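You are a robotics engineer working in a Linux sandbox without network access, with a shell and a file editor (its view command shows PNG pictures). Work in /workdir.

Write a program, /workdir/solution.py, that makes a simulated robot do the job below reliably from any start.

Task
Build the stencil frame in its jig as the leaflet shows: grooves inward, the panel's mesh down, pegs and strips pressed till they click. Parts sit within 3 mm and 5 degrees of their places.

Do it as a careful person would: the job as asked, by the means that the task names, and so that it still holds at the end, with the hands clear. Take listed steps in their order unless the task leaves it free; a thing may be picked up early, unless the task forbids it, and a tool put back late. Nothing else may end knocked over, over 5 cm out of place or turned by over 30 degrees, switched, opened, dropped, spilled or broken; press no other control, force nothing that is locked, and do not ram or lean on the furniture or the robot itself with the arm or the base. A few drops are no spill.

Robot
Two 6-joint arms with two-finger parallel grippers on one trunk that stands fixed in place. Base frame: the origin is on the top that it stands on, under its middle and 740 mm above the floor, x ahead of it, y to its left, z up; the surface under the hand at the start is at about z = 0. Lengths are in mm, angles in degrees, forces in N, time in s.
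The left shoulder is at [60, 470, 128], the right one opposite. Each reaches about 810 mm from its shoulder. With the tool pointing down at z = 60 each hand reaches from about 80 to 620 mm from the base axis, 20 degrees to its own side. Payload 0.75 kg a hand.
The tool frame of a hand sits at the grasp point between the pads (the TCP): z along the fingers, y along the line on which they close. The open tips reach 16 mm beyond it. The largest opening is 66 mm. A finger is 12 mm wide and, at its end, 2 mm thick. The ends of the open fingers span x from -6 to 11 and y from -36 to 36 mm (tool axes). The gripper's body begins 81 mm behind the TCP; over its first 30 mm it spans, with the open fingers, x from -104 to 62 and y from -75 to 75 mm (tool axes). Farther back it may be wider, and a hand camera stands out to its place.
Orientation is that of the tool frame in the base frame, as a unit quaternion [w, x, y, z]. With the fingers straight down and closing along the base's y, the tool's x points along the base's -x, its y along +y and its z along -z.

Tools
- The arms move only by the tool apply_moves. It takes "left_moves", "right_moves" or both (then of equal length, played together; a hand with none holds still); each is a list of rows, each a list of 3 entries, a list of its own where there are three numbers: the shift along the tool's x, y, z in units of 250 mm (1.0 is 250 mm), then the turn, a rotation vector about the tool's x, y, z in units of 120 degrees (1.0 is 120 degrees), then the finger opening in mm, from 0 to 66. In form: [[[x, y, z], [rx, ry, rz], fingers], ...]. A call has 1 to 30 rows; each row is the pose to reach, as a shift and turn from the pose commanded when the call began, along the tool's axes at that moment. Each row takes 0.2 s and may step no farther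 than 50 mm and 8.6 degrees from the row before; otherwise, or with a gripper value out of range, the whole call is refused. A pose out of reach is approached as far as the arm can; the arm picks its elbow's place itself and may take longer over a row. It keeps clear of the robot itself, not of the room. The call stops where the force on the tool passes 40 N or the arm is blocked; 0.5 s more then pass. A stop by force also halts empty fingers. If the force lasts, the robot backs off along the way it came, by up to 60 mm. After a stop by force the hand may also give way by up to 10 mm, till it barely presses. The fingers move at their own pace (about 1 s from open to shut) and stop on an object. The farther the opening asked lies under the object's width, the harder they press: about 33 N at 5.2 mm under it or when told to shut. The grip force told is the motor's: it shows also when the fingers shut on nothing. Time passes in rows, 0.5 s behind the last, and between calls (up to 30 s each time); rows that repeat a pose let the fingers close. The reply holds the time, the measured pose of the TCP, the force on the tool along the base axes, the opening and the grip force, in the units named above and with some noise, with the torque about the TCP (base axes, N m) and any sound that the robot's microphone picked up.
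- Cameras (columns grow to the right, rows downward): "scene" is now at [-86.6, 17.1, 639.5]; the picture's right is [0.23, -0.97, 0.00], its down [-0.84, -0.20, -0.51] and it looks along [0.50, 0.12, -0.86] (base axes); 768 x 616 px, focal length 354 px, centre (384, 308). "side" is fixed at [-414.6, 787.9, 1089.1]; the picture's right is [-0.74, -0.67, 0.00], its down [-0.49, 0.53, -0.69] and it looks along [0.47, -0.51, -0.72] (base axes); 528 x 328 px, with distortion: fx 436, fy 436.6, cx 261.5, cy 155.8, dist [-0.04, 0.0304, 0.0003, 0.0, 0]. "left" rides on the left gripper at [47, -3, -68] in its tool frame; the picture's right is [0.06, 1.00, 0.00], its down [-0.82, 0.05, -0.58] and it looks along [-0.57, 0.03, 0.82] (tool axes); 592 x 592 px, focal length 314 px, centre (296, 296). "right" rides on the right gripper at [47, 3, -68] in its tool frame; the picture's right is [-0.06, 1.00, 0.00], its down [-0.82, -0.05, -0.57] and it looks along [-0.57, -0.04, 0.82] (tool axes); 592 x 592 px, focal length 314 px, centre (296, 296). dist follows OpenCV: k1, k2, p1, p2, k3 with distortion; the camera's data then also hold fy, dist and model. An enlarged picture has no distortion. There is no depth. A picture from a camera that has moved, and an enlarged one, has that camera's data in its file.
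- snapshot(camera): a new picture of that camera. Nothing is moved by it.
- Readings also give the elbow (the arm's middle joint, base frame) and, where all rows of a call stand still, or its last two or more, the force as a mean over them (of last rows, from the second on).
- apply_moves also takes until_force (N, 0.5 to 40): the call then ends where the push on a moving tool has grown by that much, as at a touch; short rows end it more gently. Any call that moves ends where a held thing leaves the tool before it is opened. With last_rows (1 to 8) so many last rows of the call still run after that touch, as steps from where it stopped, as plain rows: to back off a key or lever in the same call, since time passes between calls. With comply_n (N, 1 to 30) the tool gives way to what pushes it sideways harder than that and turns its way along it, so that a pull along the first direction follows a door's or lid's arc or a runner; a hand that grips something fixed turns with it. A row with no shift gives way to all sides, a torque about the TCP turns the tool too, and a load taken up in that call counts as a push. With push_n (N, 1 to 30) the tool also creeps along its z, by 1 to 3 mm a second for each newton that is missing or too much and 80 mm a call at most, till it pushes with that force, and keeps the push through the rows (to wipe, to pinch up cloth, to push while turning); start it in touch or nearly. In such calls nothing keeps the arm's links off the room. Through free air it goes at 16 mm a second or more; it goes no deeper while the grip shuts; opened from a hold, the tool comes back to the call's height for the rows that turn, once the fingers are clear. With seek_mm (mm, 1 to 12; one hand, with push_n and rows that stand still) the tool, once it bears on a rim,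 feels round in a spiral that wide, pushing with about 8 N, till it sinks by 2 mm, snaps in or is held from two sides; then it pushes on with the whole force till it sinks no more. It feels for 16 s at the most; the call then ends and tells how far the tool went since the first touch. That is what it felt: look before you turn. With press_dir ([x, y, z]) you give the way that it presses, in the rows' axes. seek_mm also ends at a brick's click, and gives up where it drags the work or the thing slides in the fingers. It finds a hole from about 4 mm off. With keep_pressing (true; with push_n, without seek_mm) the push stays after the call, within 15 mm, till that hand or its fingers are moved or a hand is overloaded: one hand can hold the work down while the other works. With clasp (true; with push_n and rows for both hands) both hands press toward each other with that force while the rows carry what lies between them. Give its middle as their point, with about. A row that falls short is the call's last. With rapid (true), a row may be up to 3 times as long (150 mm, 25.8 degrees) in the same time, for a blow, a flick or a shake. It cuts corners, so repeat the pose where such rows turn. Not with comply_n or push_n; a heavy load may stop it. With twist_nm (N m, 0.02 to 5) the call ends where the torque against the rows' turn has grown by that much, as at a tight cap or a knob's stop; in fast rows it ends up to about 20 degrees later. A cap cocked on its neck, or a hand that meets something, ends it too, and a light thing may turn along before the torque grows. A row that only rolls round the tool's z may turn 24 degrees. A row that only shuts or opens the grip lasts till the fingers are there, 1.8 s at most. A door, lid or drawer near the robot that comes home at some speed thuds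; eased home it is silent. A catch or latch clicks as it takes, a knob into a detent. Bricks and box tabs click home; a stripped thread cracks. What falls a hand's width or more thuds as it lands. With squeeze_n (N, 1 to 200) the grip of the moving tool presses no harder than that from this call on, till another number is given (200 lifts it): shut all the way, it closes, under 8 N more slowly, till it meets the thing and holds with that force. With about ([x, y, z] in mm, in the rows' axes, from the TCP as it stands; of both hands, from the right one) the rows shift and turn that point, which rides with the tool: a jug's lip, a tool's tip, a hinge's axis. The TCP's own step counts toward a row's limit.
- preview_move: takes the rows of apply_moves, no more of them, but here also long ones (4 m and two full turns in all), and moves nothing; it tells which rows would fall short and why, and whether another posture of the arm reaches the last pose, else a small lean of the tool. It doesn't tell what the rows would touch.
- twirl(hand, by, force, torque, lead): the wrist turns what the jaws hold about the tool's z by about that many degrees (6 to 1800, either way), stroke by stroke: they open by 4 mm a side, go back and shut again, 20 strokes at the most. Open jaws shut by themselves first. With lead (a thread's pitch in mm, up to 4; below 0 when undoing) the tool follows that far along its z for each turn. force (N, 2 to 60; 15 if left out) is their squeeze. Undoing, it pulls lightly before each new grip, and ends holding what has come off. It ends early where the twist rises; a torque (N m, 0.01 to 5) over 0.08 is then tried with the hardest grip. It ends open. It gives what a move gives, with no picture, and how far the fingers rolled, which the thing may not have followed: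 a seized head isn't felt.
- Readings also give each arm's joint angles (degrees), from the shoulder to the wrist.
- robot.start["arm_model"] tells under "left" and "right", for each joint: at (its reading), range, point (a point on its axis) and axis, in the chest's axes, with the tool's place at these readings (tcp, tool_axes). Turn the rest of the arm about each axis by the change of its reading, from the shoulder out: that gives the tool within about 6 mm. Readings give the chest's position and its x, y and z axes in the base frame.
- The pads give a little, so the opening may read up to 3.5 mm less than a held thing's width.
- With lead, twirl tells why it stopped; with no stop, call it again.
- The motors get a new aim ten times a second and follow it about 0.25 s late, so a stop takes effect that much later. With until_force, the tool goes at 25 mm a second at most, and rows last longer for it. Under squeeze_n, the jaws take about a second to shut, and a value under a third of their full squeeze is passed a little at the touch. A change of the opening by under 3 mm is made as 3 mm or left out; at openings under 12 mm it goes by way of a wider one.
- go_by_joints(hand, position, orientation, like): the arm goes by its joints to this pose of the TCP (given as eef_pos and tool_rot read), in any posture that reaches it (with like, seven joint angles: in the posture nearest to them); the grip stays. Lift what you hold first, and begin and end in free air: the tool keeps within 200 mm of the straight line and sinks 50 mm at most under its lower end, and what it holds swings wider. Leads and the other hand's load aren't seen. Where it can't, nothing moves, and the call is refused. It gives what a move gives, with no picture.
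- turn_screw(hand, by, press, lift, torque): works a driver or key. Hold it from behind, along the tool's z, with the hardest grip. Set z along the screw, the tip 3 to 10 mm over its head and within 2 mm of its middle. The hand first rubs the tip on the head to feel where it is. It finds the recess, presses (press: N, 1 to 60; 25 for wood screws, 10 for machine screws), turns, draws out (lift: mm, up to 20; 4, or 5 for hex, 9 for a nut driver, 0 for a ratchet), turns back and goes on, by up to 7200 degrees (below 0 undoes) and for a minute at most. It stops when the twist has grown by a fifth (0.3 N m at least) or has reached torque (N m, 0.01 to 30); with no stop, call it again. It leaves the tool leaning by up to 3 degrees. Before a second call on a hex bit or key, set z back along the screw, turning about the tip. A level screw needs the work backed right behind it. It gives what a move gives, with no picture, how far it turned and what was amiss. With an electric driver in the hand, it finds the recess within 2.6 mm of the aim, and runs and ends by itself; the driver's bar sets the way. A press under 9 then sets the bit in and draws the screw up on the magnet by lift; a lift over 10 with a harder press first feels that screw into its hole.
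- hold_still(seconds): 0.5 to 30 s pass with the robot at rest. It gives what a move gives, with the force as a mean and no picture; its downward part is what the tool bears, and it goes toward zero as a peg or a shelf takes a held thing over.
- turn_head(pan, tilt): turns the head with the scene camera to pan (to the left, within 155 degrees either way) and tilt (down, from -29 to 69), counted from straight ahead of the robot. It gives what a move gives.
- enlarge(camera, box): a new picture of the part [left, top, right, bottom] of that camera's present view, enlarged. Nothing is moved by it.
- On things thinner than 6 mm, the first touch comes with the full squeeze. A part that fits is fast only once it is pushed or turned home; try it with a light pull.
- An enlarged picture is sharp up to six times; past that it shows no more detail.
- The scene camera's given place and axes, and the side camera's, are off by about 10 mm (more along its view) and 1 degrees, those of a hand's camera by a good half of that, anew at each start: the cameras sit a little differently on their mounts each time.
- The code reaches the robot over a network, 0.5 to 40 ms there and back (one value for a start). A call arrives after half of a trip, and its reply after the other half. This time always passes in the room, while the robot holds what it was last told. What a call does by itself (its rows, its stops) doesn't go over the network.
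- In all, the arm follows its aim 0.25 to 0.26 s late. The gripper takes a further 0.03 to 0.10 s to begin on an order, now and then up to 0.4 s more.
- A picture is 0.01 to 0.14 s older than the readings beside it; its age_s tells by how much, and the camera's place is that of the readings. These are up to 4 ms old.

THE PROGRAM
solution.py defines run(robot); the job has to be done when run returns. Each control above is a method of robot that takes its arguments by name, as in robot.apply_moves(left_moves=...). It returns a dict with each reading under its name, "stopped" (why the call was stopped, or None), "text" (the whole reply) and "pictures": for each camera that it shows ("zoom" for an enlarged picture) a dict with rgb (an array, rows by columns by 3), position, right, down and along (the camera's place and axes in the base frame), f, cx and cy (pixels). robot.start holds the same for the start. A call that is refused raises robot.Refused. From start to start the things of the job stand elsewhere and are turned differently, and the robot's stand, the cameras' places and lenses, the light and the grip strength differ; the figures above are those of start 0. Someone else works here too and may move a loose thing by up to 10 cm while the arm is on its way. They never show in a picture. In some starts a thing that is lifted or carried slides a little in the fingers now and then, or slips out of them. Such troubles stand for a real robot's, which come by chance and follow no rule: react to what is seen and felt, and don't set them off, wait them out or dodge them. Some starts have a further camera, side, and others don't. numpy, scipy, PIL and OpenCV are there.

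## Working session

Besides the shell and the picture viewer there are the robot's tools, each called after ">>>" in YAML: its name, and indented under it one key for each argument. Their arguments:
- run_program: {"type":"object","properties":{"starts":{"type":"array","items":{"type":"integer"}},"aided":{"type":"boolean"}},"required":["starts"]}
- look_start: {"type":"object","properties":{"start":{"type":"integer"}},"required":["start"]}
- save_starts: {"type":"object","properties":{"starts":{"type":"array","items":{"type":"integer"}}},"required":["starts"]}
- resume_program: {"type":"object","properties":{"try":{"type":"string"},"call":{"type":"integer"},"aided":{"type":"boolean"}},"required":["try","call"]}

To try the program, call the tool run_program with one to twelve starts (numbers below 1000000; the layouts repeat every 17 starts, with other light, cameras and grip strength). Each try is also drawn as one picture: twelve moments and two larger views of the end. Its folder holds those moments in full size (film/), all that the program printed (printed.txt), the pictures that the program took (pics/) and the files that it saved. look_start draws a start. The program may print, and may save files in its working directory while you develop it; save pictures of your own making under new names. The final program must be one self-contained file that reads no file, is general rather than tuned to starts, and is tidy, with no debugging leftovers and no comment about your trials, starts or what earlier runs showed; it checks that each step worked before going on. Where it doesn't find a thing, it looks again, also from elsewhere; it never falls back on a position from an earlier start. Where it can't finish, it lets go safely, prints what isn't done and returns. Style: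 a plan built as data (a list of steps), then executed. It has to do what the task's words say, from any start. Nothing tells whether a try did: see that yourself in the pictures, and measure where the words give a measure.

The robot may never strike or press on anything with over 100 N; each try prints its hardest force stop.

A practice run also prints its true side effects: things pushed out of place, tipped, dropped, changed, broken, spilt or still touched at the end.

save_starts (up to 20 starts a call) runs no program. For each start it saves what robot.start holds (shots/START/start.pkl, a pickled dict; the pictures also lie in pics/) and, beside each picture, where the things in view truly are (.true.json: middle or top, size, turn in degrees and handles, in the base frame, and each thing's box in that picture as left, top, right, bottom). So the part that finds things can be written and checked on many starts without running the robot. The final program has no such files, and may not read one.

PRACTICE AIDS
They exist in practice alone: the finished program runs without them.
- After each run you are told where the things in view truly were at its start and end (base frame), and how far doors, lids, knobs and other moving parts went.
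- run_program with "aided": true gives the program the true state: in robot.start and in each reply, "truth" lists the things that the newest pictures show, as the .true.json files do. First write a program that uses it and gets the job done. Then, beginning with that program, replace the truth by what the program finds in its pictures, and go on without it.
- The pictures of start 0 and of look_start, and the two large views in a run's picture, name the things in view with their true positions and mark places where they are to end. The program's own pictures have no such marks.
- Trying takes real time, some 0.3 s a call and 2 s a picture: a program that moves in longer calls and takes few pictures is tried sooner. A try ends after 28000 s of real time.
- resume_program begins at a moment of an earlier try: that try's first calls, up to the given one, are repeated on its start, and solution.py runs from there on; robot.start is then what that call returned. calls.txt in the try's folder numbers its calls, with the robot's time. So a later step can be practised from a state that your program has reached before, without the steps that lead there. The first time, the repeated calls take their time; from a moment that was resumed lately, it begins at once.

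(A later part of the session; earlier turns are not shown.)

View /tmp/ends.png

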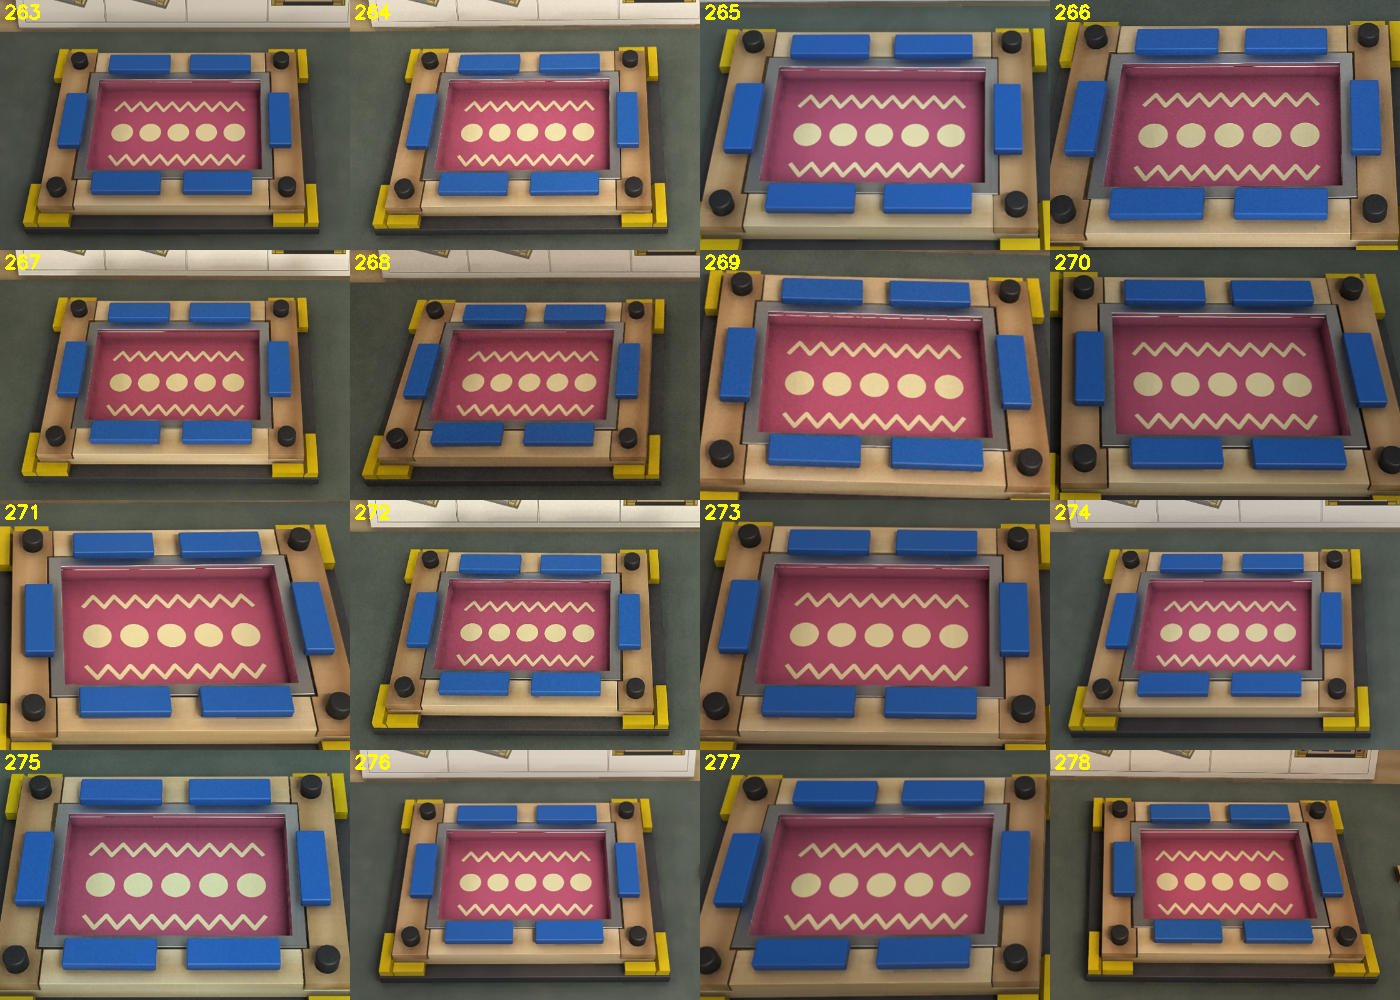

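>>> run_program:
  starts: [279,280,281,282,283,284,285,286]

```text
start 279: the program ran to its end; ended at 1237 s after 703 calls; force stops 0; side effects: none; picture: runs/055_start279/film.png
truly, at the start (base frame, mm): long frame bar middle [199.0, 389.0, 18.0], turned -98.0 degrees; short frame bar middle [448.0, -215.0, 19.0], turned -90.0 degrees; long frame bar middle [299.0, 380.0, 19.0], turned -90.0 degrees; short frame bar middle [583.0, -227.0, 15.0], turned 137.0 degrees; stencil panel middle [457.0, 473.0, 19.0], turned -165.0 degrees; corner peg middle [138.0, -144.0, 9.0], turned -116.0 degrees; corner peg middle [406.0, -364.0, 12.0], turned -89.0 degrees; corner peg middle [261.0, -351.0, 18.0], turned -144.0 degrees; corner peg middle [274.0, -293.0, 18.0], turned -40.0 degrees; locking strip middle [295.0, -155.0, 21.0], turned -90.0 degrees; locking strip middle [325.0, -381.0, 14.0], turned 64.0 degrees; locking strip middle [170.0, -260.0, 8.0], turned -142.0 degrees; locking strip middle [342.0, -275.0, 21.0], turned -90.0 degrees; locking strip middle [389.0, -155.0, 21.0], turned -90.0 degrees; locking strip middle [184.0, -386.0, 9.0], turned -37.0 degrees; frame jig middle [370.0, 80.0, 21.0], turned -90.0 degrees
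truly, at the end (base frame, mm): long frame bar middle [454.0, 80.0, 33.0], turned 90.0 degrees; short frame bar middle [370.0, -33.0, 33.0], turned 0.0 degrees; long frame bar middle [287.0, 81.0, 33.0], turned -90.0 degrees; short frame bar middle [371.0, 194.0, 33.0], turned 180.0 degrees; stencil panel middle [370.0, 80.0, 33.0], turned 90.0 degrees; corner peg middle [287.0, 194.0, 40.0], turned 91.0 degrees; corner peg middle [454.0, 193.0, 40.0], turned 97.0 degrees; corner peg middle [453.0, -33.0, 40.0], turned -81.0 degrees; corner peg middle [287.0, -32.0, 41.0], turned -112.0 degrees; locking strip middle [292.0, 36.0, 44.0], turned 89.0 degrees; locking strip middle [448.0, 35.0, 44.0], turned -90.0 degrees; locking strip middle [292.0, 126.0, 44.0], turned 90.0 degrees; locking strip middle [371.0, -28.0, 44.0], turned 180.0 degrees; locking strip middle [449.0, 125.0, 44.0], turned -90.0 degrees; locking strip middle [371.0, 189.0, 44.0], turned -1.0 degrees
seat short bar 1: a short bar is no longer where it was
The frame is built.

start 280: the program ran to its end; ended at 1331 s after 783 calls; force stops 0; side effects: none; picture: runs/055_start280/film.png
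truly, at the start (base frame, mm): long frame bar middle [210.0, 359.0, 19.0], turned -87.0 degrees; short frame bar middle [471.0, -205.0, 19.0], turned 81.0 degrees; long frame bar middle [299.0, 380.0, 19.0], turned -90.0 degrees; short frame bar middle [554.0, -295.0, 16.0], turned 79.0 degrees; stencil panel middle [450.0, 463.0, 19.0], turned 131.0 degrees; corner peg middle [135.0, -126.0, 9.0], turned -47.0 degrees; corner peg middle [243.0, -394.0, 9.0], turned -33.0 degrees; corner peg middle [150.0, -346.0, 8.0], turned 145.0 degrees; corner peg middle [258.0, -278.0, 18.0], turned -148.0 degrees; locking strip middle [295.0, -155.0, 21.0], turned -90.0 degrees; locking strip middle [295.0, -353.0, 18.0], turned 71.0 degrees; locking strip middle [184.0, -312.0, 12.0], turned -93.0 degrees; locking strip middle [182.0, -203.0, 8.0], turned 95.0 degrees; locking strip middle [396.0, -376.0, 14.0], turned 116.0 degrees; locking strip middle [389.0, -275.0, 21.0], turned -90.0 degrees; frame jig middle [370.0, 80.0, 21.0], turned -90.0 degrees
truly, at the end (base frame, mm): long frame bar middle [453.0, 80.0, 33.0], turned 90.0 degrees; short frame bar middle [370.0, -34.0, 33.0], turned 0.0 degrees; long frame bar middle [287.0, 79.0, 33.0], turned -90.0 degrees; short frame bar middle [370.0, 193.0, 33.0], turned -179.0 degrees; stencil panel middle [370.0, 80.0, 33.0], turned -90.0 degrees; corner peg middle [287.0, -34.0, 40.0], turned -120.0 degrees; corner peg middle [453.0, 193.0, 40.0], turned 82.0 degrees; corner peg middle [453.0, -33.0, 40.0], turned 7.0 degrees; corner peg middle [288.0, 192.0, 40.0], turned 99.0 degrees; locking strip middle [292.0, 124.0, 44.0], turned -90.0 degrees; locking strip middle [292.0, 34.0, 44.0], turned 90.0 degrees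; locking strip middle [448.0, 125.0, 44.0], turned 90.0 degrees; locking strip middle [370.0, 188.0, 44.0], turned -179.0 degrees; locking strip middle [448.0, 35.0, 44.0], turned -90.0 degrees; locking strip middle [370.0, -29.0, 44.0], turned 0.0 degrees
The frame is built.

start 281: the program ran to its end; ended at 1409 s after 785 calls; force stops 0; side effects: none; picture: runs/055_start281/film.png
truly, at the start (base frame, mm): long frame bar middle [235.0, 380.0, 19.0], turned -90.0 degrees; short frame bar middle [448.0, -215.0, 19.0], turned -90.0 degrees; long frame bar middle [299.0, 380.0, 19.0], turned -90.0 degrees; short frame bar middle [554.0, -246.0, 15.0], turned 98.0 degrees; stencil panel middle [445.0, 440.0, 19.0], turned 97.0 degrees; corner peg middle [226.0, -79.0, 18.0], turned -80.0 degrees; corner peg middle [396.0, -94.0, 18.0], turned -117.0 degrees; corner peg middle [328.0, -352.0, 18.0], turned 44.0 degrees; corner peg middle [229.0, -328.0, 18.0], turned -82.0 degrees; locking strip middle [157.0, -145.0, 9.0], turned 72.0 degrees; locking strip middle [142.0, -242.0, 9.0], turned -138.0 degrees; locking strip middle [148.0, -350.0, 9.0], turned 153.0 degrees; locking strip middle [307.0, -201.0, 17.0], turned 7.0 degrees; locking strip middle [399.0, -209.0, 20.0], turned -98.0 degrees; locking strip middle [252.0, -389.0, 8.0], turned -146.0 degrees; frame jig middle [370.0, 80.0, 21.0], turned -90.0 degrees
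truly, at the end (base frame, mm): long frame bar middle [453.0, 80.0, 33.0], turned 90.0 degrees; short frame bar middle [370.0, -33.0, 33.0], turned 0.0 degrees; long frame bar middle [287.0, 81.0, 33.0], turned -90.0 degrees; short frame bar middle [370.0, 194.0, 33.0], turned 180.0 degrees; stencil panel middle [370.0, 81.0, 33.0], turned -90.0 degrees; corner peg middle [287.0, -32.0, 40.0], turned -158.0 degrees; corner peg middle [453.0, 193.0, 40.0], turned 97.0 degrees; corner peg middle [453.0, -33.0, 40.0], turned -114.0 degrees; corner peg middle [287.0, 194.0, 41.0], turned 101.0 degrees; locking strip middle [370.0, -28.0, 44.0], turned 0.0 degrees; locking strip middle [292.0, 36.0, 44.0], turned 90.0 degrees; locking strip middle [370.0, 189.0, 44.0], turned 0.0 degrees; locking strip middle [292.0, 126.0, 44.0], turned -90.0 degrees; locking strip middle [448.0, 35.0, 44.0], turned -89.0 degrees; locking strip middle [448.0, 125.0, 44.0], turned 90.0 degrees
The frame is built.

start 282: the program ran to its end; ended at 1288 s after 762 calls; force stops 0; side effects: none; picture: runs/055_start282/film.png
truly, at the start (base frame, mm): long frame bar middle [235.0, 380.0, 19.0], turned -90.0 degrees; short frame bar middle [448.0, -215.0, 19.0], turned -90.0 degrees; long frame bar middle [299.0, 380.0, 19.0], turned -90.0 degrees; short frame bar middle [609.0, -256.0, 10.0], turned -78.0 degrees; stencil panel middle [457.0, 463.0, 19.0], turned 96.0 degrees; corner peg middle [183.0, -72.0, 8.0], turned -153.0 degrees; corner peg middle [309.0, -324.0, 18.0], turned -96.0 degrees; corner peg middle [246.0, -376.0, 8.0], turned 126.0 degrees; corner peg middle [275.0, -235.0, 18.0], turned 128.0 degrees; locking strip middle [174.0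, -120.0, 9.0], turned -159.0 degrees; locking strip middle [154.0, -213.0, 9.0], turned 134.0 degrees; locking strip middle [342.0, -155.0, 21.0], turned -90.0 degrees; locking strip middle [180.0, -355.0, 9.0], turned -43.0 degrees; locking strip middle [389.0, -155.0, 21.0], turned -90.0 degrees; locking strip middle [499.0, -320.0, 18.0], turned 76.0 degrees; frame jig middle [370.0, 80.0, 21.0], turned -90.0 degrees
truly, at the end (base frame, mm): long frame bar middle [453.0, 80.0, 33.0], turned 90.0 degrees; short frame bar middle [370.0, -33.0, 33.0], turned 0.0 degrees; long frame bar middle [287.0, 80.0, 33.0], turned -90.0 degrees; short frame bar middle [370.0, 194.0, 33.0], turned 180.0 degrees; stencil panel middle [369.0, 80.0, 33.0], turned -90.0 degrees; corner peg middle [286.0, -33.0, 40.0], turned -108.0 degrees; corner peg middle [453.0, -33.0, 40.0], turned -84.0 degrees; corner peg middle [287.0, 193.0, 41.0], turned 89.0 degrees; corner peg middle [453.0, 193.0, 40.0], turned 171.0 degrees; locking strip middle [370.0, -28.0, 44.0], turned 180.0 degrees; locking strip middle [292.0, 125.0, 44.0], turned 89.0 degrees; locking strip middle [448.0, 125.0, 44.0], turned -90.0 degrees; locking strip middle [369.0, 189.0, 44.0], turned -1.0 degrees; locking strip middle [448.0, 35.0, 44.0], turned 90.0 degrees; locking strip middle [291.0, 35.0, 44.0], turned -90.0 degrees
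seat peg 3: the fingers missed a peg
seat peg 3: a peg cannot be brought to its place
seat peg 3: a peg is no longer where it was
seat strip 6: the strip has slipped in the fingers
The frame is built.

start 283: the program ran to its end; ended at 1281 s after 751 calls; force stops 0; side effects: none; picture: runs/055_start283/film.png
truly, at the start (base frame, mm): long frame bar middle [222.0, 404.0, 19.0], turned -90.0 degrees; short frame bar middle [448.0, -215.0, 19.0], turned -90.0 degrees; long frame bar middle [299.0, 380.0, 19.0], turned -90.0 degrees; short frame bar middle [510.0, -215.0, 19.0], turned -90.0 degrees; stencil panel middle [490.0, 461.0, 19.0], turned 152.0 degrees; corner peg middle [175.0, -105.0, 9.0], turned -3.0 degrees; corner peg middle [190.0, -340.0, 9.0], turned 105.0 degrees; corner peg middle [178.0, -282.0, 9.0], turned 173.0 degrees; corner peg middle [226.0, -381.0, 8.0], turned -46.0 degrees; locking strip middle [149.0, -114.0, 9.0], turned -58.0 degrees; locking strip middle [341.0, -216.0, 18.0], turned -180.0 degrees; locking strip middle [315.0, -103.0, 17.0], turned 8.0 degrees; locking strip middle [289.0, -389.0, 9.0], turned 146.0 degrees; locking strip middle [580.0, -182.0, 9.0], turned 126.0 degrees; locking strip middle [396.0, -347.0, 18.0], turned 89.0 degrees; frame jig middle [370.0, 80.0, 21.0], turned -90.0 degrees
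truly, at the end (base frame, mm): long frame bar middle [453.0, 80.0, 33.0], turned 90.0 degrees; short frame bar middle [370.0, -33.0, 33.0], turned 0.0 degrees; long frame bar middle [287.0, 79.0, 33.0], turned -90.0 degrees; short frame bar middle [371.0, 192.0, 33.0], turned -180.0 degrees; stencil panel middle [371.0, 80.0, 33.0], turned 90.0 degrees; corner peg middle [288.0, 192.0, 40.0], turned -68.0 degrees; corner peg middle [453.0, -33.0, 40.0], turned -89.0 degrees; corner peg middle [454.0, 193.0, 40.0], turned -102.0 degrees; corner peg middle [287.0, -34.0, 41.0], turned -143.0 degrees; locking strip middle [448.0, 125.0, 44.0], turned -91.0 degrees; locking strip middle [292.0, 34.0, 44.0], turned -91.0 degrees; locking strip middle [448.0, 35.0, 44.0], turned 90.0 degrees; locking strip middle [293.0, 124.0, 44.0], turned 90.0 degrees; locking strip middle [371.0, 187.0, 44.0], turned 180.0 degrees; locking strip middle [370.0, -28.0, 44.0], turned 180.0 degrees
seat strip 2: the fingers missed a strip
seat strip 3: something is in the way of the fingers
The frame is built.

start 284: the program ran to its end; ended at 1280 s after 746 calls; force stops 0; side effects: none; picture: runs/055_start284/film.png
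truly, at the start (base frame, mm): long frame bar middle [229.0, 452.0, 19.0], turned 100.0 degrees; short frame bar middle [448.0, -215.0, 19.0], turned -90.0 degrees; long frame bar middle [299.0, 380.0, 19.0], turned -90.0 degrees; short frame bar middle [510.0, -215.0, 19.0], turned -90.0 degrees; stencil panel middle [409.0, 460.0, 19.0], turned -89.0 degrees; corner peg middle [184.0, -104.0, 15.0], turned -175.0 degrees; corner peg middle [554.0, -226.0, 9.0], turned 110.0 degrees; corner peg middle [170.0, -348.0, 8.0], turned -9.0 degrees; corner peg middle [346.0, -215.0, 18.0], turned -6.0 degrees; locking strip middle [295.0, -155.0, 21.0], turned -90.0 degrees; locking strip middle [223.0, -390.0, 8.0], turned -47.0 degrees; locking strip middle [365.0, -118.0, 18.0], turned 91.0 degrees; locking strip middle [165.0, -250.0, 9.0], turned -165.0 degrees; locking strip middle [313.0, -380.0, 8.0], turned 12.0 degrees; locking strip middle [578.0, -172.0, 9.0], turned -177.0 degrees; frame jig middle [370.0, 80.0, 21.0], turned -90.0 degrees
truly, at the end (base frame, mm): long frame bar middle [453.0, 80.0, 33.0], turned 90.0 degrees; short frame bar middle [370.0, 192.0, 33.0], turned -180.0 degrees; long frame bar middle [287.0, 79.0, 33.0], turned -90.0 degrees; short frame bar middle [370.0, -34.0, 33.0], turned 0.0 degrees; stencil panel middle [371.0, 79.0, 33.0], turned 90.0 degrees; corner peg middle [453.0, 193.0, 40.0], turned -140.0 degrees; corner peg middle [287.0, 192.0, 41.0], turned 94.0 degrees; corner peg middle [287.0, -34.0, 40.0], turned -174.0 degrees; corner peg middle [453.0, -33.0, 40.0], turned -82.0 degrees; locking strip middle [370.0, -29.0, 44.0], turned 0.0 degrees; locking strip middle [448.0, 35.0, 44.0], turned -90.0 degrees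; locking strip middle [292.0, 124.0, 44.0], turned -90.0 degrees; locking strip middle [292.0, 34.0, 44.0], turned -90.0 degrees; locking strip middle [448.0, 125.0, 44.0], turned -91.0 degrees; locking strip middle [370.0, 187.0, 44.0], turned 0.0 degrees
seat strip 3: the strip has slipped in the fingers
The frame is built.

start 285: the program ran to its end; ended at 1271 s after 737 calls; force stops 0; side effects: none; picture: runs/055_start285/film.png
truly, at the start (base frame, mm): long frame bar middle [235.0, 480.0, 19.0], turned -90.0 degrees; short frame bar middle [448.0, -115.0, 19.0], turned -90.0 degrees; long frame bar middle [299.0, 480.0, 19.0], turned -90.0 degrees; short frame bar middle [510.0, -115.0, 19.0], turned -90.0 degrees; stencil panel middle [539.0, 493.0, 19.0], turned 168.0 degrees; corner peg middle [150.0, -11.0, 9.0], turned 45.0 degrees; corner peg middle [188.0, -97.0, 9.0], turned -176.0 degrees; corner peg middle [394.0, -282.0, 8.0], turned -125.0 degrees; corner peg middle [570.0, -133.0, 15.0], turned -20.0 degrees; locking strip middle [295.0, -55.0, 21.0], turned -90.0 degrees; locking strip middle [138.0, -156.0, 9.0], turned 44.0 degrees; locking strip middle [194.0, -174.0, 8.0], turned 96.0 degrees; locking strip middle [157.0, -250.0, 9.0], turned -177.0 degrees; locking strip middle [321.0, -286.0, 8.0], turned 151.0 degrees; locking strip middle [389.0, -175.0, 21.0], turned -90.0 degrees; frame jig middle [370.0, 180.0, 21.0], turned -90.0 degrees
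truly, at the end (base frame, mm): long frame bar middle [286.0, 181.0, 33.0], turned -90.0 degrees; short frame bar middle [370.0, 68.0, 33.0], turned 0.0 degrees; long frame bar middle [452.0, 181.0, 33.0], turned 90.0 degrees; short frame bar middle [368.0, 295.0, 33.0], turned -180.0 degrees; stencil panel middle [369.0, 180.0, 33.0], turned 90.0 degrees; corner peg middle [286.0, 68.0, 40.0], turned 61.0 degrees; corner peg middle [286.0, 294.0, 41.0], turned -166.0 degrees; corner peg middle [452.0, 294.0, 40.0], turned 11.0 degrees; corner peg middle [453.0, 68.0, 41.0], turned -114.0 degrees; locking strip middle [448.0, 136.0, 44.0], turned 90.0 degrees; locking strip middle [447.0, 226.0, 44.0], turned -90.0 degrees; locking strip middle [368.0, 290.0, 44.0], turned 180.0 degrees; locking strip middle [291.0, 136.0, 44.0], turned -90.0 degrees; locking strip middle [291.0, 226.0, 44.0], turned -90.0 degrees; locking strip middle [370.0, 73.0, 44.0], turned 0.0 degrees
The frame is built.

start 286: the program ran to its end; ended at 1360 s after 758 calls; force stops 0; side effects: none; picture: runs/055_start286/film.png
truly, at the start (base frame, mm): long frame bar middle [117.0, 273.0, 10.0], turned 73.0 degrees; short frame bar middle [455.0, -294.0, 19.0], turned -93.0 degrees; long frame bar middle [299.0, 280.0, 19.0], turned -90.0 degrees; short frame bar middle [577.0, -346.0, 15.0], turned 52.0 degrees; stencil panel middle [460.0, 367.0, 19.0], turned 111.0 degrees; corner peg middle [169.0, -246.0, 9.0], turned -115.0 degrees; corner peg middle [388.0, -463.0, 12.0], turned -179.0 degrees; corner peg middle [192.0, -437.0, 15.0], turned -33.0 degrees; corner peg middle [277.0, -431.0, 18.0], turned 119.0 degrees; locking strip middle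 [264.0, -231.0, 18.0], turned -83.0 degrees; locking strip middle [142.0, -337.0, 9.0], turned 71.0 degrees; locking strip middle [288.0, -323.0, 17.0], turned -148.0 degrees; locking strip middle [255.0, -491.0, 9.0], turned 109.0 degrees; locking strip middle [389.0, -255.0, 21.0], turned -90.0 degrees; locking strip middle [389.0, -375.0, 21.0], turned -90.0 degrees; frame jig middle [370.0, -20.0, 21.0], turned -90.0 degrees
truly, at the end (base frame, mm): long frame bar middle [454.0, -20.0, 33.0], turned 90.0 degrees; short frame bar middle [370.0, -133.0, 33.0], turned 0.0 degrees; long frame bar middle [287.0, -19.0, 33.0], turned -90.0 degrees; short frame bar middle [371.0, 94.0, 33.0], turned 180.0 degrees; stencil panel middle [371.0, -20.0, 33.0], turned -90.0 degrees; corner peg middle [453.0, 93.0, 40.0], turned -92.0 degrees; corner peg middle [454.0, -133.0, 40.0], turned 48.0 degrees; corner peg middle [287.0, -132.0, 40.0], turned -148.0 degrees; corner peg middle [287.0, 94.0, 40.0], turned 72.0 degrees; locking strip middle [371.0, 89.0, 44.0], turned 180.0 degrees; locking strip middle [292.0, 26.0, 44.0], turned -90.0 degrees; locking strip middle [449.0, -65.0, 44.0], turned 90.0 degrees; locking strip middle [449.0, 25.0, 44.0], turned 90.0 degrees; locking strip middle [292.0, -64.0, 44.0], turned 90.0 degrees; locking strip middle [370.0, -128.0, 44.0], turned 0.0 degrees
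seat peg 3: a bar seems to have been pushed out of its place
The frame is built.
```

```bash
cd /workdir && OMP_NUM_THREADS=1 python3 dev/judge.py 055 | head; grep -v "frame is built" runs/05[345]_*/printed.txt | sed 's/runs\/05._start//; s/\/printed.txt//'; cmp solution.py /tmp/final_053.py && echo same
```

```text
055_start279 jig [-0.01  0.01 -0.02] board [-0.05 -0.14  0.01] in jig mean [-0.27  0.77] worst 1.5 | on the table worst 1.6
055_start280 jig [-0.11 -0.17  0.01] board [ 0.01  0.06 -0.02] in jig mean [0.46 0.22] worst 1.2 | on the table worst 1.0
055_start281 jig [-0.05 -0.3  -0.03] board [-0.06 -0.12  0.02] in jig mean [-0.16  0.23] worst 0.7 | on the table worst 1.0
055_start282 jig [ 0.04 -0.37 -0.  ] board [-0.01 -0.14  0.01] in jig mean [-0.15  0.09] worst 1.1 | on the table worst 1.5
055_start283 jig [-0.16 -0.23 -0.02] board [-0.05 -0.08  0.  ] in jig mean [0.85 0.56] worst 1.2 | on the table worst 1.0
055_start284 jig [ 0.1  -0.26 -0.02] board [ 0.02 -0.08  0.01] in jig mean [0.67 0.75] worst 1.7 | on the table worst 1.6
055_start285 jig [ 0.01 -0.24  0.04] board [ 0.01 -0.13  0.01] in jig mean [-1.01 -0.46] worst 1.6 | on the table worst 1.8
055_start286 jig [-0.09 -0.14  0.  ] board [-0.08 -0.06  0.  ] in jig mean [-0.07  0.51] worst 1.1 | on the table worst 1.0
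263:seat short bar 2: a short bar is no longer where it was
265:seat long bar 1: a long bar is no longer where it was
266:seat peg 2: a bar seems to have been pushed out of its place
267:seat strip 3: the strip has slipped in the fingers
267:passing a strip: something is in the way of the fingers
268:seat short bar 2: a short bar is no longer where it was
270:seat short bar 2: the short bar has slipped in the fingers
270:seat peg 2: the fingers missed a peg
270:seat peg 4: a peg cannot be brought to its place
271:seat peg 4: a peg cannot be brought to its place
272:seat peg 1: the peg has slipped in the fingers
273:seat long bar 2: the long bar has slipped in the fingers
273:seat short bar 2: a short bar is no longer where it was
274:seat panel 1: the fingers missed a panel
276:seat peg 3: a peg is no longer where it was
278:seat peg 3: a peg cannot be brought to its place
278:seat peg 4: a peg cannot be brought to its place
278:seat strip 4: something is in the way of a strip
279:seat short bar 1: a short bar is no longer where it was
282:seat peg 3: the fingers missed a peg
282:seat peg 3: a peg cannot be brought to its place
282:seat peg 3: a peg is no longer where it was
282:seat strip 6: the strip has slipped in the fingers
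283:seat strip 2: the fingers missed a strip
283:seat strip 3: something is in the way of the fingers
284:seat strip 3: the strip has slipped in the fingers
286:seat peg 3: a bar seems to have been pushed out of its place
same
```

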